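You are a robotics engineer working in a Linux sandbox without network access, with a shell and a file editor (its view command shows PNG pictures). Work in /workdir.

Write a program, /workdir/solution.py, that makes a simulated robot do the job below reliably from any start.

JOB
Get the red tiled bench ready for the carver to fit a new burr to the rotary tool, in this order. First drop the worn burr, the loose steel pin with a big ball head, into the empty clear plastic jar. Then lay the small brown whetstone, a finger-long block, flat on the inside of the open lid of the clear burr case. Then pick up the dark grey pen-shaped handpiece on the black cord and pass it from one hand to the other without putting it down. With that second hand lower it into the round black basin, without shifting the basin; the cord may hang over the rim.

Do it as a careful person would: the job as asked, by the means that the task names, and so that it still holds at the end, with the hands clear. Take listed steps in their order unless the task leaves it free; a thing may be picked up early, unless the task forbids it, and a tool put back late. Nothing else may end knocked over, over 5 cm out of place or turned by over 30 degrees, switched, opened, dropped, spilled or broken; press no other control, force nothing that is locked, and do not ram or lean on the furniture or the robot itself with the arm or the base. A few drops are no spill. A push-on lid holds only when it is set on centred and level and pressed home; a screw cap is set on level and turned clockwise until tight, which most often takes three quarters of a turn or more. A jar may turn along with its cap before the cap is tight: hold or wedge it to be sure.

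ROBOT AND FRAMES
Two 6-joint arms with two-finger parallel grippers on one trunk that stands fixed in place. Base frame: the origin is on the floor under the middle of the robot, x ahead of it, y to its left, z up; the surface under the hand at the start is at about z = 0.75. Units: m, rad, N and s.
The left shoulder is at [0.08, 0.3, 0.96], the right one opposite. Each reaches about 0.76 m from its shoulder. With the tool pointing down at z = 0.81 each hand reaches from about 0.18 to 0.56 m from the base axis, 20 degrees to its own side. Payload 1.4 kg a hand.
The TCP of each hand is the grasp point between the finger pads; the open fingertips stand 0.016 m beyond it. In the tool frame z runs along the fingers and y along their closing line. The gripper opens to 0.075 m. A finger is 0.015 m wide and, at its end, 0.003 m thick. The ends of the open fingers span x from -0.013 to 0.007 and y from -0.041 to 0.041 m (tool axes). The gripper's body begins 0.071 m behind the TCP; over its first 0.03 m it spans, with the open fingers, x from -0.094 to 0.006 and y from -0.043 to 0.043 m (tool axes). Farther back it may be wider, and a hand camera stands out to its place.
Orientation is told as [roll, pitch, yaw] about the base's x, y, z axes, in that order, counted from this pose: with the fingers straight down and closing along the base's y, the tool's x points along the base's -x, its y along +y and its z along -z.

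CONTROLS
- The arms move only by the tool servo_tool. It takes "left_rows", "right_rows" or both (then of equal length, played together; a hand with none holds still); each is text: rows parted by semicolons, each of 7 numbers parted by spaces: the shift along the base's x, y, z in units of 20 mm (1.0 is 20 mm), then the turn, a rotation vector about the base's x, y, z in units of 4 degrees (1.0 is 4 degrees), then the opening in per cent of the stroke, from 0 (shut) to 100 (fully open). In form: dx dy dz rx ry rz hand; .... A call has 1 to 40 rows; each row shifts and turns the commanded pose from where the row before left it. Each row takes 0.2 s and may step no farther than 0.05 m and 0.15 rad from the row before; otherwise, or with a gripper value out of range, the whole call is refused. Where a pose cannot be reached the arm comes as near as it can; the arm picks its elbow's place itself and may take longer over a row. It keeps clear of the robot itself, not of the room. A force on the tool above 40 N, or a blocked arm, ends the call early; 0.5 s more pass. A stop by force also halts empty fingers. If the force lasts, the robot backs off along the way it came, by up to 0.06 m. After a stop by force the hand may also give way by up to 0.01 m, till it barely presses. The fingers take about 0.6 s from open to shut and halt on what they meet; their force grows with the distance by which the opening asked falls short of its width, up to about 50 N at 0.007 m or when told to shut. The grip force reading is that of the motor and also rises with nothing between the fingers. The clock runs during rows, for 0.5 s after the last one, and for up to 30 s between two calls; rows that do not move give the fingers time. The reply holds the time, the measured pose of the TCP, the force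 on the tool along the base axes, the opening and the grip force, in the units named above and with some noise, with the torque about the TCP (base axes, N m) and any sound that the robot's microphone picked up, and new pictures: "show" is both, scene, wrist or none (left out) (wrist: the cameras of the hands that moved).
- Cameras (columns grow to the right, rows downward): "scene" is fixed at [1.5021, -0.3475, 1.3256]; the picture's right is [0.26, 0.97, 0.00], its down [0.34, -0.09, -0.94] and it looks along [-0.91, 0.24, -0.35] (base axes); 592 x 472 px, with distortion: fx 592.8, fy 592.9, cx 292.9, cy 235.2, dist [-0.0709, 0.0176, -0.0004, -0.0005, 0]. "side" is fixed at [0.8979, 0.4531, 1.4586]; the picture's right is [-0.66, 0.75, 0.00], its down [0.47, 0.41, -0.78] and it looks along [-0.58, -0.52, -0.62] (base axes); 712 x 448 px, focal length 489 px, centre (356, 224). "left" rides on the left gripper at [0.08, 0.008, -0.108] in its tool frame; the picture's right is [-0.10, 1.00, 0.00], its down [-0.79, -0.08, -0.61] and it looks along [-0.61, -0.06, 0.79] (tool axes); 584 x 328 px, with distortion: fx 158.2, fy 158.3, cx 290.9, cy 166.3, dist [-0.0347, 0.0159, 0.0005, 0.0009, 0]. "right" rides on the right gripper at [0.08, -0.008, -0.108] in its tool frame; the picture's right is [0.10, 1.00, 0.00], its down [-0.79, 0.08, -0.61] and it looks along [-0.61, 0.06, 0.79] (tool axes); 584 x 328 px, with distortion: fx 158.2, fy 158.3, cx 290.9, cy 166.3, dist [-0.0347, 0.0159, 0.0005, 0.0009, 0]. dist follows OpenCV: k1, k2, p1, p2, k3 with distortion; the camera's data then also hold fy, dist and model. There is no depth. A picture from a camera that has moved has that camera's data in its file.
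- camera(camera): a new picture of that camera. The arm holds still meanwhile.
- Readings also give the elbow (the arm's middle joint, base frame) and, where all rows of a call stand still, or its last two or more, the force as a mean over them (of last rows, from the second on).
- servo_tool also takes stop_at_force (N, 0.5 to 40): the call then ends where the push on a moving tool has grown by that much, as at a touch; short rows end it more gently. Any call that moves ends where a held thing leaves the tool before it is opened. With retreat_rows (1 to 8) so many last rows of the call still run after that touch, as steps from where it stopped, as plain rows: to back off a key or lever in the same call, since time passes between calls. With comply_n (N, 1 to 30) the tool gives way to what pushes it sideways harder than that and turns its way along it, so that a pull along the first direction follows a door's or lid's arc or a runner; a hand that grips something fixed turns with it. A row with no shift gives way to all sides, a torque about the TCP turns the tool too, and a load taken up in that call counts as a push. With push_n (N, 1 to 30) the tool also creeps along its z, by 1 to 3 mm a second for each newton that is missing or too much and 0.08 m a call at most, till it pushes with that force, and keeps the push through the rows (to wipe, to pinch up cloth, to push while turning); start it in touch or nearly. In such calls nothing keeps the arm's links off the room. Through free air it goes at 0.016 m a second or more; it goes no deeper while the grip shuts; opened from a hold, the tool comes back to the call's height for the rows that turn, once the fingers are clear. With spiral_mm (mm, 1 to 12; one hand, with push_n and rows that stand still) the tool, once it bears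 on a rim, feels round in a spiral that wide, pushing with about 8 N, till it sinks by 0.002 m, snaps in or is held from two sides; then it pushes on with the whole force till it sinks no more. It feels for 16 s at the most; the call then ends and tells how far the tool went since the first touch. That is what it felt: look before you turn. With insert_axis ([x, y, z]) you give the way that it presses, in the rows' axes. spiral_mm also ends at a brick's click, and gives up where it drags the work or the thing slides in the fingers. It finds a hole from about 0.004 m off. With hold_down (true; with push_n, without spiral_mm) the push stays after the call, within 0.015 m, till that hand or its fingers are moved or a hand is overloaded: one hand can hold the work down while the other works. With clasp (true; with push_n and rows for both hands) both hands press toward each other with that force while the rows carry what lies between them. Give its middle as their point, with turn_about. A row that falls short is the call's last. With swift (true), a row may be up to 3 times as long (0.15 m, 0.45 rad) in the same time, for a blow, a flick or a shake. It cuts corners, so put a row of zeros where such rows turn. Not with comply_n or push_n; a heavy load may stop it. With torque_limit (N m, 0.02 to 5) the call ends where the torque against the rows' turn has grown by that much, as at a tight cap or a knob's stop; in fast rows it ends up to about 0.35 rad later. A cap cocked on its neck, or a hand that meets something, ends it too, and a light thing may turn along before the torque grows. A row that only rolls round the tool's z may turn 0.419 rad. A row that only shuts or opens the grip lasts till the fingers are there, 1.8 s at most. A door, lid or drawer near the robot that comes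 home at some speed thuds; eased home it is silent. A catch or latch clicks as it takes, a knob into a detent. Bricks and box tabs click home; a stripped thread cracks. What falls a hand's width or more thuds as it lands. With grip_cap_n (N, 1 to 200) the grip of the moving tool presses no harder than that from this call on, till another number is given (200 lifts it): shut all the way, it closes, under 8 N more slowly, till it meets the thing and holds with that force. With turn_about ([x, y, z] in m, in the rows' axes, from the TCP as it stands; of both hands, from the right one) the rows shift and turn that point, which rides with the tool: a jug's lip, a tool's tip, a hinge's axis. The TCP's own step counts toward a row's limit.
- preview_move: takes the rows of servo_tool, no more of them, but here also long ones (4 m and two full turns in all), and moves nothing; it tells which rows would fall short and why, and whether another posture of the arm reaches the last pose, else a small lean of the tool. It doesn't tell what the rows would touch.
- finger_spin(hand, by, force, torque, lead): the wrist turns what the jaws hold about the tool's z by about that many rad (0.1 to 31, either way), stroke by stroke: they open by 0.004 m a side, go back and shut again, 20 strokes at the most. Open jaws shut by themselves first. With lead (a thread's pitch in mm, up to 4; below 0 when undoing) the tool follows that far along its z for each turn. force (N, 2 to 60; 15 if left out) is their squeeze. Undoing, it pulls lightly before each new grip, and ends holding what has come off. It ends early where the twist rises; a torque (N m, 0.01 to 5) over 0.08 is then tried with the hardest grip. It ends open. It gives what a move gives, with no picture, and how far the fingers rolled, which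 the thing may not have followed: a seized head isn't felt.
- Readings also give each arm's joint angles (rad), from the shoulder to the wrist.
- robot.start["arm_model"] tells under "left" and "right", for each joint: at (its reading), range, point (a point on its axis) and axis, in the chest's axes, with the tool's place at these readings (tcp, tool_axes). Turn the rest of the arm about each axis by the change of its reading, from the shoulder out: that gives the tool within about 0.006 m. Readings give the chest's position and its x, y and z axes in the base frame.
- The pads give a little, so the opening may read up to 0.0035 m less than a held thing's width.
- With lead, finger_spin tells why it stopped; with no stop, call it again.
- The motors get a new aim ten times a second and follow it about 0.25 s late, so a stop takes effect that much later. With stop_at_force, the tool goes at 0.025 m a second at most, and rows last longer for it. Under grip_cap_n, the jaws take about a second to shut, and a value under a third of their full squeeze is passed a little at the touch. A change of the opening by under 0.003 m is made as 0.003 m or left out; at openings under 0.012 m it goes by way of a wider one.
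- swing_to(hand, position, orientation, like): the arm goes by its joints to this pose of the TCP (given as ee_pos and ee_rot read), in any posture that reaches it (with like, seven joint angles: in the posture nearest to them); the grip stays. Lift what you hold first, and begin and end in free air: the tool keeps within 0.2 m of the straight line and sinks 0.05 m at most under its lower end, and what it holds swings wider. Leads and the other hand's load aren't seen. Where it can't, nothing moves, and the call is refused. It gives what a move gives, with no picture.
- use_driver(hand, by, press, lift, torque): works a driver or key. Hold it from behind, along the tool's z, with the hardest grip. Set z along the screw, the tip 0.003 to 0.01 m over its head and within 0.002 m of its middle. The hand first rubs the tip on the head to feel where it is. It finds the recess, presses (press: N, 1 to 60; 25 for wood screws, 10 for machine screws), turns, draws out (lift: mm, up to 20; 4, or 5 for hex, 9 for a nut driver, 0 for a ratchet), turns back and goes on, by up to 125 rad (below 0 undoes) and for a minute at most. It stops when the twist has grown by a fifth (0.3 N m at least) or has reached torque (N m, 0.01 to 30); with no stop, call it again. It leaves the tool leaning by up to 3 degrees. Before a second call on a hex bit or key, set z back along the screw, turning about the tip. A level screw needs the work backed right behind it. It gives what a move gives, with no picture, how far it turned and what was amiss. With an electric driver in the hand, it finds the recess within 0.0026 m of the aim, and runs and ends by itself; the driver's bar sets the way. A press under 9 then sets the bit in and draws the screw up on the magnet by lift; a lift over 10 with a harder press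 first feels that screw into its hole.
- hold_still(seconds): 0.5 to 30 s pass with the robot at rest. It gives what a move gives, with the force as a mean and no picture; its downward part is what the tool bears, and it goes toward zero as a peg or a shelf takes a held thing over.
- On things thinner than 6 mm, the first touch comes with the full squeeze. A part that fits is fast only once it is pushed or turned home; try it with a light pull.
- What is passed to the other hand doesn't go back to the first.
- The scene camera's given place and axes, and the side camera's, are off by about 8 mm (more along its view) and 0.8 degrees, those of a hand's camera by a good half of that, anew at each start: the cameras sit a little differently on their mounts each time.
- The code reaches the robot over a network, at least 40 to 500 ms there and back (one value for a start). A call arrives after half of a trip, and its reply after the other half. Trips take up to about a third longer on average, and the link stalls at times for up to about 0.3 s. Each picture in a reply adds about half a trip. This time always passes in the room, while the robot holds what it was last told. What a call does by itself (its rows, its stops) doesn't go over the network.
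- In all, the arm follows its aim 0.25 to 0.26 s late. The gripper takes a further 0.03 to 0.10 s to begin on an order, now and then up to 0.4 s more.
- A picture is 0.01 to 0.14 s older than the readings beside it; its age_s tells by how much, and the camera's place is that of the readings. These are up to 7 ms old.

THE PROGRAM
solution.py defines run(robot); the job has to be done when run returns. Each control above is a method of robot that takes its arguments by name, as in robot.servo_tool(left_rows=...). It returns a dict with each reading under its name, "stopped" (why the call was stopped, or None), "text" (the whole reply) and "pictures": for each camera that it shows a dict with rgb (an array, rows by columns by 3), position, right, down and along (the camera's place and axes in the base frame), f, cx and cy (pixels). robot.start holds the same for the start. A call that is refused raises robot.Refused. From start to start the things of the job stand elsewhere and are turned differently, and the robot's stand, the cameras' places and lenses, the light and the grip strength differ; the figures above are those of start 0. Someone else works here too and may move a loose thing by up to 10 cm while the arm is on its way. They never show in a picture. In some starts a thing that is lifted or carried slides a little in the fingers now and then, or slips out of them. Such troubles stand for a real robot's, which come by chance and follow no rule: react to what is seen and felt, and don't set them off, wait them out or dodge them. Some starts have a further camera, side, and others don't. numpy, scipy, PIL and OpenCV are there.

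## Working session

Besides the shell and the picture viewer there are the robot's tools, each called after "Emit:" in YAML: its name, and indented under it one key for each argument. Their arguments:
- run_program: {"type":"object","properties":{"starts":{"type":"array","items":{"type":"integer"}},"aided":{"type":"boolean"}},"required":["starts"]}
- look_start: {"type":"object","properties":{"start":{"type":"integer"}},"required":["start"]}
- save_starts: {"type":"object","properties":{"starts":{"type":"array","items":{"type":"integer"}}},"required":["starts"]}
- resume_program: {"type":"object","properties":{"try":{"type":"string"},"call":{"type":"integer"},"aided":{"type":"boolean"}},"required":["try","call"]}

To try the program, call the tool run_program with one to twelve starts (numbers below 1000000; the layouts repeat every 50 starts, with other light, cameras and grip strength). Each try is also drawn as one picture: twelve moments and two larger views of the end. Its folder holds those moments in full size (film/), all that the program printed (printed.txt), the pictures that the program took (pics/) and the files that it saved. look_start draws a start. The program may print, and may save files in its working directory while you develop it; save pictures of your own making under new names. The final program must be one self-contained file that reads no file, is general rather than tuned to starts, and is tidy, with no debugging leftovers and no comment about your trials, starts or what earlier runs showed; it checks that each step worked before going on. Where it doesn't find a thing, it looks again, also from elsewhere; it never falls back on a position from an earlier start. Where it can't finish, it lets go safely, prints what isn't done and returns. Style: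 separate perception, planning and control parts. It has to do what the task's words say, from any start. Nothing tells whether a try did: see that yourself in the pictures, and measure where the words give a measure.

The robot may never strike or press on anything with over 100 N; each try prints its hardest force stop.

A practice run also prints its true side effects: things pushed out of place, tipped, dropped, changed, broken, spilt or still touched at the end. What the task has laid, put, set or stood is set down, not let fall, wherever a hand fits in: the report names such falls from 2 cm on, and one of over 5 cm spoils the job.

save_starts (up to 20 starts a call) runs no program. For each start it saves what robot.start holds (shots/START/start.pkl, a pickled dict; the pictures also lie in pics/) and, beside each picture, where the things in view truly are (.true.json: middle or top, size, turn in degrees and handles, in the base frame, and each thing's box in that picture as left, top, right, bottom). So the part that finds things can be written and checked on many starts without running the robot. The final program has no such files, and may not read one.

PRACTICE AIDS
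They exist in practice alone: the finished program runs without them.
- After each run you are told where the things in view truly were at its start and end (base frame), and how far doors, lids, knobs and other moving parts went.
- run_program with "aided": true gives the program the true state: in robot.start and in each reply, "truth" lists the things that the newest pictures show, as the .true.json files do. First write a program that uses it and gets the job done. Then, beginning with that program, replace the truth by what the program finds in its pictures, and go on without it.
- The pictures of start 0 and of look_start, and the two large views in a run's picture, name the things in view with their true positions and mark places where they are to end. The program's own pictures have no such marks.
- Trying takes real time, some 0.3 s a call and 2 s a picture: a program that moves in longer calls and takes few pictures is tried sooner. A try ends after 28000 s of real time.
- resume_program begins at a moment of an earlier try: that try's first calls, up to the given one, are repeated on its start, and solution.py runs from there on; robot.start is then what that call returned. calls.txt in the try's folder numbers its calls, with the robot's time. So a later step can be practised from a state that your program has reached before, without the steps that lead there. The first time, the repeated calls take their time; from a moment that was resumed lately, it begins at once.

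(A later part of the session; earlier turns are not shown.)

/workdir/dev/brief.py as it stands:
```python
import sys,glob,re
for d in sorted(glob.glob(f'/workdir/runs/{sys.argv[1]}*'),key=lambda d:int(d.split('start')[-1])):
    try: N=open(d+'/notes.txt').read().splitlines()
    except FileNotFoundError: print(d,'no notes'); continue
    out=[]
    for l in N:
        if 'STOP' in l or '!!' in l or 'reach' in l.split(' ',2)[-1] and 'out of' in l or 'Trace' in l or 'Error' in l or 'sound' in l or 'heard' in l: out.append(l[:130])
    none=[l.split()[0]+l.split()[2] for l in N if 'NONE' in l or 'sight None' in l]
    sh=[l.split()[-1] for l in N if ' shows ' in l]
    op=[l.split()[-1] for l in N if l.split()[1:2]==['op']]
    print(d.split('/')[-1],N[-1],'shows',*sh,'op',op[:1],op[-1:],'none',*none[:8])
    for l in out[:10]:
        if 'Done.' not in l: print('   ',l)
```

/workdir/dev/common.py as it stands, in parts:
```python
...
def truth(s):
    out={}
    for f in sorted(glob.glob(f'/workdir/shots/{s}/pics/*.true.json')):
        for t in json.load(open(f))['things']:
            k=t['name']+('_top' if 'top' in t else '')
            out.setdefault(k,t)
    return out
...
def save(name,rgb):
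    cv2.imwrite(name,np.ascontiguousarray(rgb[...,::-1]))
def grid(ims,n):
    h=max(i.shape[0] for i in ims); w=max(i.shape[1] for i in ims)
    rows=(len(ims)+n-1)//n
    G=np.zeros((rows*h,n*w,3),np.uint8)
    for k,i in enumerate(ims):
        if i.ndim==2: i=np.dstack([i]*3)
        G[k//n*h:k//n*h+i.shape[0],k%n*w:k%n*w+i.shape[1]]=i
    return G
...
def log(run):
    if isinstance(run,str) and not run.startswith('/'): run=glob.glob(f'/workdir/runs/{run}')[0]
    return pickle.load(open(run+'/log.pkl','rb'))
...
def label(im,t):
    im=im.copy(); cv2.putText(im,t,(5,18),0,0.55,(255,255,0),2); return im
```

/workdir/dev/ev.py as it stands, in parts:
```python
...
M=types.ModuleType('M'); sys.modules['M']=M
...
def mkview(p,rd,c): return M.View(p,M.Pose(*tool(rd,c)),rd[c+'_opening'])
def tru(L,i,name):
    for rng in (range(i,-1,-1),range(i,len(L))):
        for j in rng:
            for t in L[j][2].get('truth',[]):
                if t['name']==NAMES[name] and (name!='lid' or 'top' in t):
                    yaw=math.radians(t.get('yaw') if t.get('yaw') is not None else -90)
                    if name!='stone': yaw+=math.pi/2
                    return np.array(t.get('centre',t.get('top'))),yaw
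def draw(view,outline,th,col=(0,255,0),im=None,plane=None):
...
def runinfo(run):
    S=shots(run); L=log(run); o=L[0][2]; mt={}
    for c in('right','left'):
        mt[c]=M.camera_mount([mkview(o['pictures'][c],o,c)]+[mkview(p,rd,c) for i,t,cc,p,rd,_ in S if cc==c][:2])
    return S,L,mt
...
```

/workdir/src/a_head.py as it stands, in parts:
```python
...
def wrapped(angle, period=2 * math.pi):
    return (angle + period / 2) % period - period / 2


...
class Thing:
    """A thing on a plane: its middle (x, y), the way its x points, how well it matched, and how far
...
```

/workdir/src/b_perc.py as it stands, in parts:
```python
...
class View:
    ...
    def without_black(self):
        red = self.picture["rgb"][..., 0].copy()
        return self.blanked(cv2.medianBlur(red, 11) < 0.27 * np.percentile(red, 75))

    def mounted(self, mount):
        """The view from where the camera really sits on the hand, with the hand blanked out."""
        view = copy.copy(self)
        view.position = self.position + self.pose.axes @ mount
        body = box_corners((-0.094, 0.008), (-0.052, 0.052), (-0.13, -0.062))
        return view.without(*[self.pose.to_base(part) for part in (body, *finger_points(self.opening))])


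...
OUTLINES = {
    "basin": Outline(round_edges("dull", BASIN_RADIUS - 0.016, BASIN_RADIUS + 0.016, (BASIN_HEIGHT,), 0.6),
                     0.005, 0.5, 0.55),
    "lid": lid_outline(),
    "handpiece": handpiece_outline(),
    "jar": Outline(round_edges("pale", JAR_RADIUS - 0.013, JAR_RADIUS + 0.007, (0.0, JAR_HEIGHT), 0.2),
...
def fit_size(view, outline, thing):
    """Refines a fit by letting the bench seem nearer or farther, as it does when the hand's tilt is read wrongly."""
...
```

Emit:
run_program:
  starts: [4,7,1,11,12,13,14,15]
  aided: true

```text
start 4: the program ran to its end; ended at 242 s after 144 calls; force stops 0; side effects: none; picture: runs/010_start4/film.png
truly, at the start (base frame, m): round burr middle [0.406, -0.12, 0.753], turned -90.0 degrees; plastic jar top [0.5, -0.3, 0.753], turned -90.0 degrees; small whetstone middle [0.311, 0.322, 0.757], turned -140.0 degrees; burr case lid top [0.513, 0.28, 0.754], turned -90.0 degrees; rotary handpiece middle [0.54, -0.16, 0.763], turned -90.0 degrees; black rubber basin top [0.52, 0.07, 0.754], turned -90.0 degrees; plastic jar middle [0.5, -0.3, 0.797], turned -90.0 degrees; collet ring middle [0.541, -0.16, 0.763], turned to 0.0 degrees (shut 0.0, open 60.0); handpiece rest middle [0.66, -0.4, 0.765], turned -90.0 degrees; handpiece cord middle [0.696, -0.237, 0.757]; black rubber basin middle [0.52, 0.07, 0.786], turned -90.0 degrees; burr case lid middle [0.513, 0.28, 0.753], turned to 180.0 degrees (shut 0.0, open 180.0); pale stick offcut middle [0.786, -0.158, 0.756], turned -68.0 degrees; power switch middle [0.837, -0.366, 0.842], turned to -14.0 degrees (shut -14.0, open 14.0)
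truly, at the end (base frame, m): round burr middle [0.497, -0.302, 0.757], turned -90.0 degrees; plastic jar top [0.5, -0.3, 0.753], turned -90.0 degrees; small whetstone middle [0.511, 0.272, 0.761], turned 92.0 degrees; burr case lid top [0.513, 0.28, 0.754], turned -90.0 degrees; rotary handpiece middle [0.529, 0.07, 0.786], turned 8.0 degrees; black rubber basin top [0.52, 0.07, 0.754], turned -90.0 degrees; plastic jar middle [0.5, -0.3, 0.797], turned -90.0 degrees; burr case lid middle [0.513, 0.28, 0.753], turned to 180.0 degrees (shut 0.0, open 180.0); glue bottle middle [0.45, 0.5, 0.799], turned -90.0 degrees; burr rack middle [0.58, 0.28, 0.762], turned to 34.2 degrees (shut 0.0, open 75.0); needle burr middle [0.592, 0.318, 0.769], turned -90.0 degrees; needle burr middle [0.595, 0.289, 0.771], turned -90.0 degrees; flame burr middle [0.591, 0.306, 0.769], turned -90.0 degrees; ball burr middle [0.59, 0.294, 0.768], turned -90.0 degrees; flame burr middle [0.591, 0.277, 0.769], turned -90.0 degrees; cone burr middle [0.591, 0.283, 0.768], turned -90.0 degrees
truly, parts that move: collet ring turns from 0 (shut) to 60 (open) degrees: 0 at the start, 0 to 0 on the way, 0 at the end; burr case lid turns from 0 (shut) to 180 (open) degrees: 180 at the start, 180 to 180 on the way, 180 at the end; power switch turns from -14 (shut) to 14 (open) degrees: -14 at the start, -14 to -14 on the way, -14 at the end; direction switch slides from 0 (shut) to 16 (open) mm: 0 at the start, 0 to 0 on the way, 0 at the end; burr rack turns from 0 (shut) to 75 (open) degrees: 38.7 at the start, 34.2 to 38.7 on the way, 34.2 at the end; burr case lid turns from 0 (shut) to 180 (open) degrees: 180 at the start, 180 to 180 on the way, 180 at the end
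Done.

start 7: the program ran to its end; ended at 393 s after 214 calls; force stops 0; side effects: burr rack was changed; picture: runs/010_start7/film.png
truly, at the start (base frame, m): round burr middle [0.456, -0.12, 0.753], turned -90.0 degrees; plastic jar top [0.55, -0.3, 0.753], turned -90.0 degrees; small whetstone middle [0.485, 0.372, 0.757], turned 88.0 degrees; burr case lid top [0.563, 0.28, 0.754], turned -90.0 degrees; rotary handpiece middle [0.59, -0.16, 0.763], turned -90.0 degrees; black rubber basin top [0.57, 0.07, 0.754], turned -90.0 degrees; plastic jar middle [0.55, -0.3, 0.797], turned -90.0 degrees; collet ring middle [0.591, -0.16, 0.763], turned to 0.0 degrees (shut 0.0, open 60.0); handpiece rest middle [0.71, -0.4, 0.765], turned -90.0 degrees; handpiece cord middle [0.746, -0.237, 0.757]; black rubber basin middle [0.57, 0.07, 0.786], turned -90.0 degrees
truly, at the end (base frame, m): round burr middle [0.545, -0.298, 0.757], turned -90.0 degrees; plastic jar top [0.549, -0.3, 0.753], turned -90.0 degrees; small whetstone middle [0.563, 0.28, 0.761], turned -87.0 degrees; burr case lid top [0.567, 0.278, 0.754], turned -88.0 degrees; rotary handpiece middle [0.573, 0.079, 0.785], turned -23.0 degrees; black rubber basin top [0.57, 0.07, 0.754], turned -90.0 degrees; plastic jar middle [0.549, -0.3, 0.797], turned -90.0 degrees; burr case lid middle [0.566, 0.278, 0.753], turned to 180.0 degrees (shut 0.0, open 180.0); glue bottle middle [0.5, 0.5, 0.799], turned -90.0 degrees; burr rack middle [0.635, 0.281, 0.76], turned to 20.8 degrees (shut 0.0, open 75.0); needle burr middle [0.646, 0.319, 0.765], turned -88.0 degrees; collet ring middle [0.574, 0.079, 0.785], turned to 0.0 degrees (shut 0.0, open 60.0); flame burr middle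 [0.646, 0.307, 0.764], turned -88.0 degrees; needle burr middle [0.65, 0.29, 0.766], turned -88.0 degrees; ball burr middle [0.645, 0.296, 0.764], turned -88.0 degrees; drum burr middle [0.645, 0.302, 0.764], turned -88.0 degrees
truly, parts that move: collet ring turns from 0 (shut) to 60 (open) degrees: 0 at the start, 0 to 0 on the way, 0 at the end; burr case lid turns from 0 (shut) to 180 (open) degrees: 180 at the start, 180 to 180 on the way, 180 at the end; burr rack turns from 0 (shut) to 75 (open) degrees: 38.7 at the start, 20.8 to 38.7 on the way, 20.8 at the end; power switch turns from -14 (shut) to 14 (open) degrees: -14 at the start, -14 to -14 on the way, -14 at the end; direction switch slides from 0 (shut) to 16 (open) mm: 0 at the start, 0 to 0 on the way, 0 at the end; burr case lid turns from 0 (shut) to 180 (open) degrees: 180 at the start, 180 to 180 on the way, 180 at the end
Setback in laying the whetstone on the lid: the left arm stopped: stopped in row 7 (left hand): the held thing left the tool; the commanded pose is now the measured one.
Setback in laying the whetstone on the lid: the left arm stopped: stopped in row 7 (left hand): the held thing left the tool; the commanded pose is now the measured one.
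Done.

start 1: the program ran to its end; ended at 305 s after 171 calls; force stops 0; side effects: none; picture: runs/010_start1/film.png
truly, at the start (base frame, m): round burr middle [0.406, -0.12, 0.753], turned -90.0 degrees; plastic jar top [0.5, -0.3, 0.753], turned -90.0 degrees; small whetstone middle [0.344, 0.361, 0.757], turned -59.0 degrees; burr case lid top [0.513, 0.28, 0.754], turned -90.0 degrees; rotary handpiece middle [0.54, -0.16, 0.763], turned -90.0 degrees; black rubber basin top [0.52, 0.07, 0.754], turned -90.0 degrees; plastic jar middle [0.5, -0.3, 0.797], turned -90.0 degrees; burr case lid middle [0.513, 0.28, 0.753], turned to 180.0 degrees (shut 0.0, open 180.0); burr rack middle [0.58, 0.28, 0.762], turned to 38.7 degrees (shut 0.0, open 75.0); needle burr middle [0.593, 0.289, 0.772], turned -90.0 degrees; drum burr middle [0.59, 0.3, 0.77], turned -90.0 degrees; cone burr middle [0.593, 0.312, 0.772], turned -90.0 degrees; ball burr middle [0.591, 0.324, 0.771], turned -90.0 degrees; ball burr middle [0.589, 0.265, 0.769], turned -90.0 degrees; drum burr middle [0.593, 0.271, 0.772], turned -90.0 degrees; drum burr middle [0.593, 0.329, 0.772], turned -90.0 degrees
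truly, at the end (base frame, m): round burr middle [0.498, -0.301, 0.757], turned 140.0 degrees; plastic jar top [0.5, -0.3, 0.753], turned -90.0 degrees; small whetstone middle [0.51, 0.275, 0.761], turned -94.0 degrees; burr case lid top [0.511, 0.28, 0.754], turned -90.0 degrees; rotary handpiece middle [0.529, 0.069, 0.786], turned -22.0 degrees; black rubber basin top [0.52, 0.07, 0.754], turned -90.0 degrees; plastic jar middle [0.5, -0.3, 0.797], turned -90.0 degrees; burr case lid middle [0.511, 0.28, 0.753], turned to 180.0 degrees (shut 0.0, open 180.0); glue bottle middle [0.45, 0.5, 0.799], turned -90.0 degrees; burr rack middle [0.578, 0.28, 0.762], turned to 38.6 degrees (shut 0.0, open 75.0); needle burr middle [0.589, 0.318, 0.771], turned -90.0 degrees; needle burr middle [0.592, 0.289, 0.772], turned -90.0 degrees; flame burr middle [0.589, 0.306, 0.77], turned -90.0 degrees; ball burr middle [0.587, 0.295, 0.769], turned -90.0 degrees; flame burr middle [0.588, 0.277, 0.77], turned -90.0 degrees; cone burr middle [0.588, 0.283, 0.77], turned -90.0 degrees
truly, parts that move: burr case lid turns from 0 (shut) to 180 (open) degrees: 180 at the start, 180 to 180 on the way, 180 at the end; burr rack turns from 0 (shut) to 75 (open) degrees: 38.7 at the start, 38.6 to 38.7 on the way, 38.6 at the end; collet ring turns from 0 (shut) to 60 (open) degrees: 0 at the start, 0 to 0 on the way, 0 at the end; burr case lid turns from 0 (shut) to 180 (open) degrees: 180 at the start, 180 to 180 on the way, 180 at the end; burr case lid turns from 0 (shut) to 180 (open) degrees: 180 at the start, 180 to 180 on the way, 180 at the end; power switch turns from -14 (shut) to 14 (open) degrees: -14 at the start, -14 to -14 on the way, -14 at the end
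Done.

start 11: the program ran to its end; ended at 229 s after 149 calls; force stops 0; side effects: none; picture: runs/010_start11/film.png
truly, at the start (base frame, m): round burr middle [0.356, -0.12, 0.753], turned -90.0 degrees; plastic jar top [0.45, -0.3, 0.753], turned -90.0 degrees; small whetstone middle [0.368, 0.338, 0.757], turned 92.0 degrees; burr case lid top [0.463, 0.28, 0.754], turned -90.0 degrees; rotary handpiece middle [0.49, -0.16, 0.763], turned -90.0 degrees; black rubber basin top [0.47, 0.07, 0.754], turned -90.0 degrees; plastic jar middle [0.45, -0.3, 0.797], turned -90.0 degrees; burr case lid middle [0.463, 0.28, 0.753], turned to 180.0 degrees (shut 0.0, open 180.0); burr rack middle [0.53, 0.28, 0.762], turned to 38.7 degrees (shut 0.0, open 75.0); flame burr middle [0.54, 0.306, 0.77], turned -90.0 degrees; needle burr middle [0.541, 0.318, 0.771], turned -90.0 degrees; needle burr middle [0.543, 0.289, 0.772], turned -90.0 degrees; drum burr middle [0.54, 0.3, 0.77], turned -90.0 degrees; flame burr middle [0.54, 0.277, 0.77], turned -90.0 degrees; cone burr middle [0.543, 0.312, 0.772], turned -90.0 degrees; ball burr middle [0.541, 0.324, 0.771], turned -90.0 degrees
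truly, at the end (base frame, m): round burr middle [0.445, -0.3, 0.757], turned -94.0 degrees; plastic jar top [0.45, -0.3, 0.753], turned -90.0 degrees; small whetstone middle [0.463, 0.279, 0.761], turned -93.0 degrees; burr case lid top [0.463, 0.28, 0.754], turned -90.0 degrees; rotary handpiece middle [0.476, 0.071, 0.784], turned 22.0 degrees; black rubber basin top [0.47, 0.07, 0.754], turned -90.0 degrees; plastic jar middle [0.45, -0.3, 0.797], turned -90.0 degrees; burr case lid middle [0.463, 0.28, 0.753], turned to 180.0 degrees (shut 0.0, open 180.0); glue bottle middle [0.4, 0.5, 0.799], turned -90.0 degrees; burr rack middle [0.53, 0.28, 0.762], turned to 38.7 degrees (shut 0.0, open 75.0); needle burr middle [0.541, 0.318, 0.771], turned -90.0 degrees; flame burr middle [0.54, 0.306, 0.77], turned -90.0 degrees; needle burr middle [0.543, 0.289, 0.772], turned -90.0 degrees; drum burr middle [0.54, 0.3, 0.77], turned -90.0 degrees; cone burr middle [0.54, 0.283, 0.77], turned -90.0 degrees; flame burr middle [0.54, 0.277, 0.77], turned -90.0 degrees
truly, parts that move: burr case lid turns from 0 (shut) to 180 (open) degrees: 180 at the start, 180 to 180 on the way, 180 at the end; burr rack turns from 0 (shut) to 75 (open) degrees: 38.7 at the start, 38.7 to 38.7 on the way, 38.7 at the end; collet ring turns from 0 (shut) to 60 (open) degrees: 0 at the start, 0 to 0 on the way, 0 at the end; burr case lid turns from 0 (shut) to 180 (open) degrees: 180 at the start, 180 to 180 on the way, 180 at the end; power switch turns from -14 (shut) to 14 (open) degrees: -14 at the start, -14 to -14 on the way, -14 at the end; direction switch slides from 0 (shut) to 16 (open) mm: 0 at the start, 0 to 0 on the way, 0 at the end
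Done.

start 12: the program ran to its end; ended at 292 s after 163 calls; force stops 0; side effects: none; picture: runs/010_start12/film.png
truly, at the start (base frame, m): round burr middle [0.406, -0.12, 0.753], turned -90.0 degrees; plastic jar top [0.5, -0.3, 0.753], turned -90.0 degrees; small whetstone middle [0.392, 0.243, 0.757], turned -172.0 degrees; burr case lid top [0.513, 0.28, 0.754], turned -90.0 degrees; rotary handpiece middle [0.54, -0.16, 0.763], turned -90.0 degrees; black rubber basin top [0.52, 0.07, 0.754], turned -90.0 degrees; plastic jar middle [0.5, -0.3, 0.797], turned -90.0 degrees; collet ring middle [0.541, -0.16, 0.763], turned to 0.0 degrees (shut 0.0, open 60.0); handpiece rest middle [0.66, -0.4, 0.765], turned -90.0 degrees; handpiece cord middle [0.696, -0.237, 0.757]; black rubber basin middle [0.52, 0.07, 0.786], turned -90.0 degrees; burr case lid middle [0.513, 0.28, 0.753], turned to 180.0 degrees (shut 0.0, open 180.0); pale stick offcut middle [0.786, -0.158, 0.756], turned -68.0 degrees; power switch middle [0.837, -0.366, 0.842], turned to -14.0 degrees (shut -14.0, open 14.0)
truly, at the end (base frame, m): round burr middle [0.495, -0.299, 0.757], turned -95.0 degrees; plastic jar top [0.5, -0.3, 0.753], turned -90.0 degrees; small whetstone middle [0.508, 0.281, 0.761], turned 88.0 degrees; burr case lid top [0.512, 0.28, 0.754], turned -90.0 degrees; rotary handpiece middle [0.522, 0.073, 0.784], turned -10.0 degrees; black rubber basin top [0.52, 0.07, 0.754], turned -90.0 degrees; plastic jar middle [0.5, -0.3, 0.797], turned -90.0 degrees; burr case lid middle [0.511, 0.28, 0.753], turned to 180.0 degrees (shut 0.0, open 180.0); glue bottle middle [0.45, 0.5, 0.799], turned -90.0 degrees; burr rack middle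 [0.578, 0.28, 0.762], turned to 38.6 degrees (shut 0.0, open 75.0); needle burr middle [0.59, 0.318, 0.771], turned -90.0 degrees; needle burr middle [0.592, 0.289, 0.772], turned -90.0 degrees; flame burr middle [0.589, 0.306, 0.77], turned -90.0 degrees; ball burr middle [0.588, 0.295, 0.769], turned -90.0 degrees; flame burr middle [0.589, 0.277, 0.77], turned -90.0 degrees; cone burr middle [0.589, 0.283, 0.77], turned -90.0 degrees
truly, parts that move: collet ring turns from 0 (shut) to 60 (open) degrees: 0 at the start, 0 to 0 on the way, 0 at the end; burr case lid turns from 0 (shut) to 180 (open) degrees: 180 at the start, 180 to 180 on the way, 180 at the end; power switch turns from -14 (shut) to 14 (open) degrees: -14 at the start, -14 to -14 on the way, -14 at the end; direction switch slides from 0 (shut) to 16 (open) mm: 0 at the start, 0 to 0 on the way, 0 at the end; burr rack turns from 0 (shut) to 75 (open) degrees: 38.7 at the start, 38.6 to 38.7 on the way, 38.6 at the end; burr case lid turns from 0 (shut) to 180 (open) degrees: 180 at the start, 180 to 180 on the way, 180 at the end; burr case lid turns from 0 (shut) to 180 (open) degrees: 180 at the start, 180 to 180 on the way, 180 at the end
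Done.

start 13: the program ran to its end; ended at 259 s after 145 calls; force stops 0; side effects: none; picture: runs/010_start13/film.png
truly, at the start (base frame, m): round burr middle [0.356, -0.12, 0.753], turned -90.0 degrees; plastic jar top [0.45, -0.3, 0.753], turned -90.0 degrees; small whetstone middle [0.294, 0.199, 0.757], turned -172.0 degrees; burr case lid top [0.463, 0.28, 0.754], turned -90.0 degrees; rotary handpiece middle [0.49, -0.16, 0.763], turned -90.0 degrees; black rubber basin top [0.47, 0.07, 0.754], turned -90.0 degrees; plastic jar middle [0.45, -0.3, 0.797], turned -90.0 degrees; burr case lid middle [0.463, 0.28, 0.753], turned to 180.0 degrees (shut 0.0, open 180.0); burr rack middle [0.53, 0.28, 0.762], turned to 38.7 degrees (shut 0.0, open 75.0); flame burr middle [0.54, 0.306, 0.77], turned -90.0 degrees; drum burr middle [0.54, 0.3, 0.77], turned -90.0 degrees; needle burr middle [0.543, 0.289, 0.772], turned -90.0 degrees; cone burr middle [0.54, 0.283, 0.77], turned -90.0 degrees; flame burr middle [0.54, 0.277, 0.77], turned -90.0 degrees; cone burr middle [0.543, 0.312, 0.772], turned -90.0 degrees; ball burr middle [0.541, 0.324, 0.771], turned -90.0 degrees
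truly, at the end (base frame, m): round burr middle [0.449, -0.301, 0.757], turned -89.0 degrees; plastic jar top [0.45, -0.3, 0.753], turned -90.0 degrees; small whetstone middle [0.465, 0.268, 0.761], turned 88.0 degrees; burr case lid top [0.463, 0.28, 0.754], turned -90.0 degrees; rotary handpiece middle [0.482, 0.07, 0.784], turned -12.0 degrees; black rubber basin top [0.47, 0.07, 0.754], turned -90.0 degrees; plastic jar middle [0.45, -0.3, 0.797], turned -90.0 degrees; burr case lid middle [0.463, 0.28, 0.753], turned to 180.0 degrees (shut 0.0, open 180.0); glue bottle middle [0.4, 0.5, 0.799], turned -90.0 degrees; burr rack middle [0.53, 0.28, 0.762], turned to 38.3 degrees (shut 0.0, open 75.0); needle burr middle [0.541, 0.318, 0.771], turned -90.0 degrees; flame burr middle [0.54, 0.306, 0.77], turned -90.0 degrees; needle burr middle [0.543, 0.289, 0.772], turned -90.0 degrees; drum burr middle [0.54, 0.3, 0.77], turned -90.0 degrees; cone burr middle [0.54, 0.283, 0.77], turned -90.0 degrees; flame burr middle [0.54, 0.277, 0.77], turned -90.0 degrees
truly, parts that move: burr case lid turns from 0 (shut) to 180 (open) degrees: 180 at the start, 180 to 180 on the way, 180 at the end; burr rack turns from 0 (shut) to 75 (open) degrees: 38.7 at the start, 38.3 to 38.7 on the way, 38.3 at the end; collet ring turns from 0 (shut) to 60 (open) degrees: 0 at the start, 0 to 0 on the way, 0 at the end; burr case lid turns from 0 (shut) to 180 (open) degrees: 180 at the start, 180 to 180 on the way, 180 at the end; power switch turns from -14 (shut) to 14 (open) degrees: -14 at the start, -14 to -14 on the way, -14 at the end; direction switch slides from 0 (shut) to 16 (open) mm: 0 at the start, 0 to 0 on the way, 0 at the end
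Done.

start 14: the program ran to its end; ended at 453 s after 234 calls; force stops 0; side effects: none; picture: runs/010_start14/film.png
truly, at the start (base frame, m): round burr middle [0.356, -0.17, 0.753], turned -90.0 degrees; plastic jar top [0.45, -0.35, 0.753], turned -90.0 degrees; small whetstone middle [0.266, 0.208, 0.757], turned 164.0 degrees; burr case lid top [0.463, 0.23, 0.754], turned -90.0 degrees; rotary handpiece middle [0.49, -0.21, 0.763], turned -90.0 degrees; black rubber basin top [0.47, 0.02, 0.754], turned -90.0 degrees; glue bottle middle [0.4, 0.45, 0.799], turned -90.0 degrees; burr case lid middle [0.463, 0.23, 0.753], turned to 180.0 degrees (shut 0.0, open 180.0); plastic jar middle [0.45, -0.35, 0.797], turned -90.0 degrees; collet ring middle [0.491, -0.21, 0.763], turned to 0.0 degrees (shut 0.0, open 60.0); burr rack middle [0.53, 0.23, 0.762], turned to 38.7 degrees (shut 0.0, open 75.0); drum burr middle [0.543, 0.221, 0.772], turned -90.0 degrees; burr case middle [0.54, 0.23, 0.756], turned -90.0 degrees; needle burr middle [0.543, 0.181, 0.772], turned -90.0 degrees; black rubber basin middle [0.47, 0.02, 0.786], turned -90.0 degrees; marking scriber middle [0.33, 0.533, 0.759], turned -90.0 degrees
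truly, at the end (base frame, m): round burr middle [0.356, -0.17, 0.753], turned -90.0 degrees; plastic jar top [0.45, -0.35, 0.753], turned -90.0 degrees; small whetstone middle [0.266, 0.208, 0.757], turned 164.0 degrees; burr case lid top [0.463, 0.23, 0.754], turned -90.0 degrees; rotary handpiece middle [0.49, -0.21, 0.763], turned -90.0 degrees; black rubber basin top [0.47, 0.02, 0.754], turned -90.0 degrees; plastic jar middle [0.45, -0.35, 0.797], turned -90.0 degrees; glue bottle middle [0.4, 0.45, 0.799], turned -90.0 degrees; burr case lid middle [0.463, 0.23, 0.753], turned to 180.0 degrees (shut 0.0, open 180.0); collet ring middle [0.491, -0.21, 0.763], turned to 0.0 degrees (shut 0.0, open 60.0); drum burr middle [0.543, 0.279, 0.772], turned -90.0 degrees; flame burr middle [0.54, 0.256, 0.77], turned -90.0 degrees; cone burr middle [0.543, 0.262, 0.772], turned -90.0 degrees; drum burr middle [0.54, 0.25, 0.77], turned -90.0 degrees; burr rack middle [0.53, 0.23, 0.762], turned to 38.7 degrees (shut 0.0, open 75.0); cone burr middle [0.54, 0.233, 0.77], turned -90.0 degrees
truly, parts that move: burr case lid turns from 0 (shut) to 180 (open) degrees: 180 at the start, 180 to 180 on the way, 180 at the end; collet ring turns from 0 (shut) to 60 (open) degrees: 0 at the start, 0 to 0 on the way, 0 at the end; burr rack turns from 0 (shut) to 75 (open) degrees: 38.7 at the start, 38.7 to 38.7 on the way, 38.7 at the end
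Setback in finding the things: not found: stone.
Setback in finding the things: not found: stone.
Setback in finding the things: not found: stone.
Setback in finding the things: not found: stone.
Setback in finding the things: not found: stone.
Setback in finding the things: not found: stone.
Not done: finding the things; dropping the burr into the jar; laying the whetstone on the lid; passing the handpiece and lowering it into the basin.

start 15: the program ran to its end; ended at 323 s after 176 calls; force stops 0; side effects: burr rack was changed; picture: runs/010_start15/film.png
truly, at the start (base frame, m): round burr middle [0.406, -0.12, 0.753], turned -90.0 degrees; plastic jar top [0.5, -0.3, 0.753], turned -90.0 degrees; small whetstone middle [0.408, 0.358, 0.757], turned 106.0 degrees; burr case lid top [0.513, 0.28, 0.754], turned -90.0 degrees; rotary handpiece middle [0.54, -0.16, 0.763], turned -90.0 degrees; black rubber basin top [0.52, 0.07, 0.754], turned -90.0 degrees; plastic jar middle [0.5, -0.3, 0.797], turned -90.0 degrees; collet ring middle [0.541, -0.16, 0.763], turned to 0.0 degrees (shut 0.0, open 60.0); handpiece rest middle [0.66, -0.4, 0.765], turned -90.0 degrees; handpiece cord middle [0.696, -0.237, 0.757]; black rubber basin middle [0.52, 0.07, 0.786], turned -90.0 degrees; burr case lid middle [0.513, 0.28, 0.753], turned to 180.0 degrees (shut 0.0, open 180.0); pale stick offcut middle [0.786, -0.158, 0.756], turned -68.0 degrees
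truly, at the end (base frame, m): round burr middle [0.495, -0.302, 0.757], turned -96.0 degrees; plastic jar top [0.5, -0.3, 0.753], turned -90.0 degrees; small whetstone middle [0.512, 0.28, 0.761], turned -94.0 degrees; burr case lid top [0.514, 0.28, 0.754], turned -90.0 degrees; rotary handpiece middle [0.521, 0.074, 0.785], turned -27.0 degrees; black rubber basin top [0.52, 0.07, 0.754], turned -90.0 degrees; plastic jar middle [0.5, -0.3, 0.797], turned -90.0 degrees; burr case lid middle [0.513, 0.28, 0.753], turned to 180.0 degrees (shut 0.0, open 180.0); glue bottle middle [0.45, 0.5, 0.799], turned -90.0 degrees; burr rack middle [0.581, 0.28, 0.761], turned to 28.4 degrees (shut 0.0, open 75.0); needle burr middle [0.596, 0.289, 0.769], turned -90.0 degrees; flame burr middle [0.593, 0.306, 0.767], turned -90.0 degrees; ball burr middle [0.592, 0.295, 0.766], turned -90.0 degrees; flame burr middle [0.593, 0.277, 0.767], turned -90.0 degrees; cone burr middle [0.593, 0.283, 0.767], turned -90.0 degrees; drum burr middle [0.592, 0.3, 0.766], turned -90.0 degrees
truly, parts that move: collet ring turns from 0 (shut) to 60 (open) degrees: 0 at the start, 0 to 0 on the way, 0 at the end; burr case lid turns from 0 (shut) to 180 (open) degrees: 180 at the start, 180 to 180 on the way, 180 at the end; burr rack turns from 0 (shut) to 75 (open) degrees: 38.7 at the start, 28.4 to 38.7 on the way, 28.4 at the end; power switch turns from -14 (shut) to 14 (open) degrees: -14 at the start, -14 to -14 on the way, -14 at the end
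Setback in laying the whetstone on the lid: the left arm stopped: stopped in row 33 (left hand): the held thing left the tool; the commanded pose is now the measured one.
Done.
```

```bash
cd /workdir && python dev/brief.py 010 && cat > /tmp/a.py <<'E'
import sys; sys.path.insert(0,'dev')
from ev import *
for run in ('010_start7','010_start15','010_start4'):
    L=log(run); last=None; li=0
    for i,(n,k,o) in enumerate(L):
        for t in o.get('truth',[]):
            if t['name']=='burr rack':
                a=[v for kk,v in t.items() if kk not in('name','box','centre','size','yaw')]
                z=tuple(np.round(t['centre'],4))
                if z!=last: print(run,li,'->',i,k.get('tag'),z,{kk:v for kk,v in t.items() if kk not in('name','centre','box')} if last is None else a)
                last=z; li=i
E
python /tmp/a.py | cut -c1-330
```

```text
010_start1 time 304.6 calls 172 shows 1.0 0.96 1.0 op ['0.0281'] ['0.0218'] none 12burr
010_start4 time 241.8 calls 145 shows 1.0 0.92 0.99 op ['0.0282'] ['0.0207'] none
010_start7 time 392.7 calls 215 shows 1.0 0.96 1.0 op ['0.0283'] ['0.0214'] none
    72 STOP stone_onto_lid/home_in/approach stopped in row 7 (left hand): the held thing left the tool; the commanded pose is now the 
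    72 !! Setback in laying the whetstone on the lid: the left arm stopped: stopped in row 7 (left hand): the held thing left the tool
    101 STOP stone_onto_lid/pick stopped in row 7 (left hand): the held thing left the tool; the commanded pose is now the measured on
    101 !! Setback in laying the whetstone on the lid: the left arm stopped: stopped in row 7 (left hand): the held thing left the too
010_start11 time 228.6 calls 150 shows 1.0 0.96 0.99 op ['0.0281'] ['0.0224'] none
010_start12 time 292.3 calls 164 shows 1.0 0.95 0.99 op ['0.0282'] ['0.0218'] none 12burr 131None
010_start13 time 258.4 calls 146 shows 1.0 0.88 0.99 op ['0.028'] ['0.0224'] none
    143 handpiece_into_basin/confirm left hand out of reach, approached as far as the arm can: row 7 (row 7: joint 4 at its end (1 is 
010_start14 time 452.5 calls 235 shows op [] [] none 12stone 32stone 50stone 70stone 88stone 108stone 126stone 146stone
    32 !! Setback in finding the things: not found: stone.
    70 !! Setback in finding the things: not found: stone.
    108 !! Setback in finding the things: not found: stone.
    146 !! Setback in finding the things: not found: stone.
    184 !! Setback in finding the things: not found: stone.
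    222 !! Setback in finding the things: not found: stone.
    234 !! Not done: finding the things; dropping the burr into the jar; laying the whetstone on the lid; passing the handpiece and lo
010_start15 time 322.7 calls 177 shows 1.0 0.97 1.0 op ['0.0281'] ['0.0214'] none
    69 STOP stone_onto_lid/home_in/approach stopped in row 33 (left hand): the held thing left the tool; the commanded pose is now the
    69 !! Setback in laying the whetstone on the lid: the left arm stopped: stopped in row 33 (left hand): the held thing left the too
010_start7 0 -> 8 survey/survey_with (np.float64(0.63), np.float64(0.28), np.float64(0.762)) {'moves': 'turns', 'axis': [0.0, -1.0, 0.0], 'pivot': [0.623, 0.28, 0.757], 'now': 38.7, 'shut_open': [0.0, 75.0]}
010_start7 71 -> 72 stone_onto_lid/home_in/approach (np.float64(0.634), np.float64(0.281), np.float64(0.76)) ['turns', [0.04, -1.0, 0.0], [0.626, 0.28, 0.757], 22.5, [0.0, 75.0]]
010_start7 145 -> 146 stone_onto_lid/release (np.float64(0.635), np.float64(0.281), np.float64(0.76)) ['turns', [0.04, -1.0, 0.0], [0.626, 0.28, 0.757], 20.8, [0.0, 75.0]]
010_start15 0 -> 8 survey/survey_with (np.float64(0.58), np.float64(0.28), np.float64(0.762)) {'moves': 'turns', 'axis': [0.0, -1.0, 0.0], 'pivot': [0.573, 0.28, 0.757], 'now': 38.7, 'shut_open': [0.0, 75.0]}
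010_start15 68 -> 69 stone_onto_lid/home_in/approach (np.float64(0.581), np.float64(0.28), np.float64(0.761)) ['turns', [0.0, -1.0, 0.0], [0.574, 0.28, 0.757], 31.2, [0.0, 75.0]]
010_start4 0 -> 8 survey/survey_with (np.float64(0.58), np.float64(0.28), np.float64(0.762)) {'moves': 'turns', 'axis': [0.0, -1.0, 0.0], 'pivot': [0.573, 0.28, 0.757], 'now': 38.7, 'shut_open': [0.0, 75.0]}
```

```bash
cd /workdir && cat > /tmp/a.py <<'E'
import sys; sys.path.insert(0,'dev')
from ev import *
for run,rng in (('010_start7',range(66,104)),('010_start15',range(63,76)),('010_start4',range(66,88))):
    L=log(run); print(run)
    for i in rng:
        n,k,o=L[i]
        if n!='servo_tool' : continue
        T={t['name']:t for t in o.get('truth',[])}
        st=T.get('small whetstone'); rk=T.get('burr rack')
        if run=='010_start7' and 77<i<98: continue
        print(i,k['tag'][15:],len(k['left_rows'].split(';')),o['left_ee_pos'],np.degrees(o['left_ee_rot']).round(),o['left_opening'],st and (st['centre'],st['yaw']),rk and rk['now'])
E
python /tmp/a.py | cut -c1-200
```

```text
010_start7
66 pick/feel_down 3 [0.4745, 0.3547, 0.7658] [ -0. -12.  81.] 0.058 ([0.485, 0.372, 0.757], 88.0) 38.7
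67 pick/feel_down 2 [0.4744, 0.3549, 0.766] [ -0. -12.  81.] 0.058 ([0.485, 0.372, 0.757], 88.0) 38.7
69 pick/close_on 5 [0.4669, 0.3544, 0.7649] [  1. -12.  81.] 0.0274 ([0.471, 0.373, 0.757], 84.0) 38.7
70 pick 7 [0.4648, 0.3536, 0.7929] [  2. -12.  81.] 0.0274 ([0.469, 0.373, 0.784], 84.0) 38.7
72 home_in/approach 40 [0.4813, 0.3504, 0.8534] [  2. -10.  60.] 0.0 ([0.497, 0.29, 0.757], 83.0) 22.5Traceback (most recent call last):
  File "/tmp/a.py", line 11, in <module>
    print(i,k['tag'][15:],len(k['left_rows'].split(';')),o['left_ee_pos'],np.degrees(o['left_ee_rot']).round(),o['left_opening'],st and (st['centre'],st['yaw']),rk and rk['now'])
                              ~^^^^^^^^^^^^^
KeyError: 'left_rows'
```

```bash
cd /workdir && sed -i "s/if n!='servo_tool' : continue/if 'left_rows' not in k: continue/" /tmp/a.py && python /tmp/a.py | cut -c1-200 | tail -n +7 | grep -v "feel_down 2"; grep -h "slid stone" runs/010_start{7,15,4,1,12}/notes.txt | cut -c1-80 | head -40
```

```text
76  5 [0.4814, 0.3504, 0.8532] [  2. -10.  60.] 0.0582 ([0.497, 0.29, 0.757], 83.0) 22.5
77  5 [0.4771, 0.3443, 0.8846] [ 3. -9. 60.] 0.0582 ([0.497, 0.29, 0.757], 83.0) 22.5
100 pick/close_on 5 [0.4873, 0.2786, 0.7653] [  0. -12.  78.] 0.0274 ([0.492, 0.292, 0.757], 81.0) 22.5
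101 pick 7 [0.4837, 0.2784, 0.793] [  1. -12.  78.] 0.0 ([0.488, 0.29, 0.757], 82.0) 22.5
010_start15
63 pick/feel_down 3 [0.4051, 0.3478, 0.7662] [ -0. -24. 103.] 0.058 ([0.408, 0.358, 0.757], 106.0) 38.7
66 pick/close_on 5 [0.3998, 0.3469, 0.7654] [  1. -24. 102.] 0.0272 ([0.4, 0.356, 0.757], 104.0) 38.7
67 pick 7 [0.3987, 0.3463, 0.7956] [  1. -24. 102.] 0.0272 ([0.399, 0.357, 0.786], 105.0) 38.7
69 home_in/approach 40 [0.476, 0.2878, 0.8119] [ -4. -14. -51.] 0.0 ([0.464, 0.293, 0.763], -45.0) 31.2
73  5 [0.476, 0.2878, 0.8119] [ -4. -14. -51.] 0.0585 ([0.464, 0.293, 0.763], -45.0) 31.2
74  5 [0.4687, 0.2959, 0.8435] [ -5. -14. -50.] 0.0585 ([0.464, 0.293, 0.763], -45.0) 31.2
75  5 [0.4688, 0.2961, 0.8439] [ -5. -14. -51.] 0.075 ([0.464, 0.293, 0.763], -45.0) 31.2
010_start4
66 pick/feel_down 3 [0.3005, 0.3125, 0.7662] [ -0. -12.  44.] 0.058 ([0.311, 0.322, 0.757], -140.0) 38.7
67 pick/feel_down 3 [0.3005, 0.3125, 0.7661] [ -0. -12.  44.] 0.058 ([0.311, 0.322, 0.757], -140.0) 38.7
68 pick/feel_down 3 [0.3004, 0.3124, 0.7659] [ -0. -12.  44.] 0.058 ([0.311, 0.322, 0.757], -140.0) 38.7
71 pick/close_on 5 [0.2958, 0.3164, 0.7655] [  1. -12.  44.] 0.0274 ([0.307, 0.327, 0.757], -140.0) 38.7
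72 pick 7 [0.2942, 0.3126, 0.8005] [  1. -12.  44.] 0.0274 ([0.305, 0.322, 0.792], -139.0) 38.7
74 home_in/approach 29 [0.5005, 0.2824, 0.8202] [  9. -12. -91.] 0.027 ([0.504, 0.266, 0.808], 91.0) 38.7
76  4 [0.5055, 0.2891, 0.7997] [  9. -12. -91.] 0.027 ([0.509, 0.272, 0.788], 90.0) 38.7
77 feel_down 4 [0.5093, 0.2903, 0.784] [ 10. -12. -91.] 0.027 ([0.513, 0.273, 0.772], 91.0) 38.7
78 feel_down 3 [0.5085, 0.29, 0.7814] [ 10. -12. -91.] 0.027 ([0.512, 0.273, 0.77], 91.0) 38.7
79 feel_down 3 [0.5091, 0.2901, 0.7798] [ 10. -12. -91.] 0.027 ([0.513, 0.273, 0.768], 91.0) 38.7
80 feel_down 3 [0.5092, 0.2891, 0.7796] [ 11. -12. -91.] 0.027 ([0.513, 0.273, 0.768], 91.0) 38.7
81 feel_down 3 [0.5096, 0.2893, 0.7791] [ 11. -12. -91.] 0.027 ([0.514, 0.273, 0.768], 91.0) 38.7
84 release 5 [0.506, 0.2886, 0.7757] [ 11. -12. -91.] 0.0422 ([0.514, 0.272, 0.761], 91.0) 34.2
85  6 [0.5009, 0.288, 0.8138] [  9. -12. -91.] 0.0422 ([0.511, 0.272, 0.761], 92.0) 34.2
86  5 [0.5009, 0.2878, 0.8139] [  9. -12. -91.] 0.075 ([0.511, 0.272, 0.761], 92.0) 34.2
87 confirm 24 [0.5095, 0.283, 0.9049] [-0. -1. -1.] 0.075 ([0.511, 0.272, 0.761], 92.0) 34.2
71 slid stone [-10.  -0.  18.] by 10.6 op 0.0274
131 slid stone [-2.  0. 16.] by 2.3 op 0.0271
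133 slid stone [-2.  0. 16.] by unseen op 0.0271
145 slid stone [-2.  0. 16.] by -0.3 op 0.0271
68 slid stone [15.  0.  9.] by -16.2 op 0.0272
97 slid stone [-8. -0. 18.] by 7.7 op 0.0272
99 slid stone [-8. -0. 18.] by unseen op 0.0272
101 slid stone [-8. -0. 18.] by unseen op 0.0272
110 slid stone [-4. -0. 17.] by -3.7 op 0.0272
73 slid stone [ 0. -0. 16.] by unseen op 0.0274
75 slid stone [ 0. -0. 16.] by unseen op 0.027
83 slid stone [ 0. -0. 16.] by unseen op 0.027
87 slid stone [ 0. -0. 16.] by -0.5 op 0.0271
89 slid stone [ 0. -0. 16.] by unseen op 0.0271
100 slid stone [ 1. -0. 16.] by -0.8 op 0.0271
86 slid stone [-1.  0. 16.] by 0.8 op 0.027
88 slid stone [-1.  0. 16.] by unseen op 0.027
99 slid stone [-0.  0. 16.] by -0.6 op 0.027
```

```bash
cd /workdir && cat > dev/lay.py <<'E'
import sys; sys.path.insert(0,'dev')
from ev import *
for pat in sys.argv[1:]:
  for d in sorted(glob.glob(f'/workdir/runs/{pat}*')):
    L=log(d)
    for i,(n,k,o) in enumerate(L):
        if k.get('tag')=='stone_onto_lid/release':
            g=lambda j,nm:[t for t in L[j][2].get('truth',[]) if t['name']==nm]
            b=L[i-1][1].get('reading',L[i-1][2]); s0=tru(L,i-1,'stone'); s1=tru(L,i+2,'stone'); lid=tru(L,i+2,'lid')
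            rk=[(g(j,'burr rack') or [{'now':None}])[0]['now'] for j in (i-1,i,i+1)]
            print(d[14:],i,np.degrees(b['left_ee_rot']).round(),'z %.4f->%.4f'%(b['left_ee_pos'][2],o['left_ee_pos'][2]),'flop',round((s0[0][2]-s1[0][2])*1000),'off',((s1[0]-lid[0])[:2]*1000).round(),round(math.degrees(M.wrapped(s1[1]-lid[1]-math.pi/2,math.pi))),rk,'F',b['left_wrist_force'][2])
E
python dev/lay.py 008 009 010; grep -h "track lid.*look_past" runs/009*/notes.txt | cut -d' ' -f4- | cut -c1-110 | head -24; python - <<'E'
import sys; sys.path.insert(0,'/workdir/dev')
from common import *
T=truth(0)
for k in T:
    if 'case' in k or 'rack' in k or 'whet' in k: print(k,{a:b for a,b in T[k].items() if a not in('box','name')})
E
```

```text
008_start50 156 [ 10. -12. -96.] z 0.7726->0.7742 flop 3 off [ 0. -1.] -4 [38.7, 38.7, 38.6] F 3.1
008_start56 85 [ 16. -28. -96.] z 0.7745->0.7732 flop 9 off [-1. -2.] 0 [38.7, 36.6, 36.6] F 2.8
009_start1 100 [ 10. -12. -93.] z 0.7718->0.7733 flop 3 off [-3. -4.] -4 [38.7, 38.6, 38.6] F 3.6
009_start5 77 [ 10. -12. -94.] z 0.7733->0.7754 flop 2 off [-1. -2.] -4 [38.7, 38.7, 38.6] F 2.8
009_start7 119 [ 11. -12. -99.] z 0.7734->0.7742 flop 3 off [-1. -1.] -2 [38.5, 38.0, 38.0] F 2.4
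009_start8 77 [  9. -12. -91.] z 0.7787->0.7787 flop 4 off [-3. -1.] -2 [38.7, 37.4, 37.4] F 3.4
009_start9 93 [ 10. -20. -93.] z 0.7713->0.7722 flop 4 off [-3.  3.] 0 [38.7, 38.6, 38.6] F 2.9
010_start1 101 [ 10. -12. -93.] z 0.7720->0.7734 flop 3 off [-1. -5.] -4 [38.7, 38.6, 38.6] F 3.6
010_start11 86 [ 13. -24. -98.] z 0.7770->0.7771 flop 4 off [ 0. -1.] -3 [38.7, 38.7, 38.7] F 2.6
010_start12 100 [  9. -12. -93.] z 0.7717->0.7737 flop 2 off [-4.  1.] -2 [38.7, 38.6, 38.6] F 2.8
010_start13 77 [ 13. -16. -97.] z 0.7860->0.7850 flop 3 off [  2. -12.] -2 [38.7, 38.3, 38.3] F 5.4
010_start15 111 [  9. -12. -97.] z 0.7758->0.7744 flop 6 off [-2.  0.] -4 [31.0, 28.4, 28.4] F 4.1
010_start4 84 [ 11. -12. -91.] z 0.7791->0.7757 flop 7 off [-2. -8.] 2 [38.7, 34.2, 34.2] F 3.2
010_start7 146 [ 10. -12. -94.] z 0.7742->0.7738 flop 5 off [-4.  2.] 1 [22.4, 20.8, 20.8] F 3.5
home_in/look_past_load [0.508 0.281] -1 s=0.63 rise=0 err=[-5.  1.] -1
look_past_load [0.507 0.287] -1 s=0.52 rise=0 err=[-6.  7.] -1
home_in/look_past_load [0.51  0.282] -1 s=0.64 rise=0 err=[-3.  2.] -1
look_past_load [0.506 0.285] -3 s=0.52 rise=0 err=[-7.  5.] -3
home_in/look_past_load [0.563 0.279] -4 s=0.64 rise=0 err=[ 0. -1.] -4
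look_past_load [0.588 0.277] -9 s=0.56 rise=0 err=[25. -3.] -9
home_in/look_past_load [0.562 0.282] -6 s=0.72 rise=0 err=[-1.  2.] -6
home_in/look_past_load [0.563 0.281] -7 s=0.62 rise=0 err=[0. 1.] -7
look_past_load [0.564 0.28 ] -5 s=0.51 rise=0 err=[1. 0.] -5
home_in/look_past_load [0.463 0.28 ] 4 s=0.65 rise=0 err=[-0.  0.] 4
home_in/look_past_load [0.463 0.281] 1 s=0.65 rise=0 err=[-0.  1.] 1
look_past_load [0.459 0.28 ] -0 s=0.54 rise=0 err=[-4.  0.] -0
home_in/look_past_load [0.557 0.285] 1 s=0.75 rise=0 err=[-6.  5.] 1
home_in/look_past_load [0.559 0.287] 1 s=0.69 rise=0 err=[-4.  7.] 1
look_past_load [0.562 0.287] 2 s=0.50 rise=0 err=[-1.  7.] 2
small whetstone {'centre': [0.322, 0.265, 0.757], 'size': [0.078, 0.028, 0.014], 'yaw': 94.0, 'tilt': 0, 'foot_top_z': [0.75, 0.764]}
burr case lid_top {'top': [0.513, 0.23, 0.754], 'size': [0.112, 0.068], 'yaw': -90.0}
burr case lid {'centre': [0.513, 0.23, 0.753], 'handles': [[0.475, 0.23, 0.755]], 'moves': 'turns', 'axis': [0.0, -1.0, 0.0], 'pivot': [0.552, 0.23, 0.76], 'now': 180.0, 'shut_open': [0.0, 180.0]}
burr rack {'centre': [0.58, 0.23, 0.762], 'moves': 'turns', 'axis': [0.0, -1.0, 0.0], 'pivot': [0.573, 0.23, 0.757], 'now': 38.7, 'shut_open': [0.0, 75.0]}
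```

```bash
cd /workdir && cat > /tmp/a.py <<'E'
import sys; sys.path.insert(0,'dev')
from ev import *
ims=[]
run='010_start14'
S,L,mt=runinfo(run)
for i,t,cc,p,rd,_ in [x for x in S if x[2]=='left'][2:6]:
    v=mkview(p,rd,cc).mounted(mt[cc]); c,yaw=tru(L,0,'stone')
    th=M.fit_size(v,M.OUTLINES['stone'],M.Thing(c[:2],yaw))
    v2=v.without_black()
    th2=M.fit_size(v2,M.OUTLINES['stone'],M.Thing(c[:2],yaw))
    im=draw(v,M.OUTLINES['stone'],th)
    im[np.isnan(v2.channels['dull'])&~np.isnan(v.channels['dull'])&(np.indices(im.shape[:2]).sum(0)%4==0)]=(0,0,255)
    ims.append(label(im[0:240,100:460],f'{i} {th.score:.2f} {th2.score:.2f} {th.xy.round(3)}'))
save('/tmp/a.png',cv2.resize(grid(ims,2),None,fx=1.6,fy=1.6))
E
python /tmp/a.py
```

```text
(no output)
```

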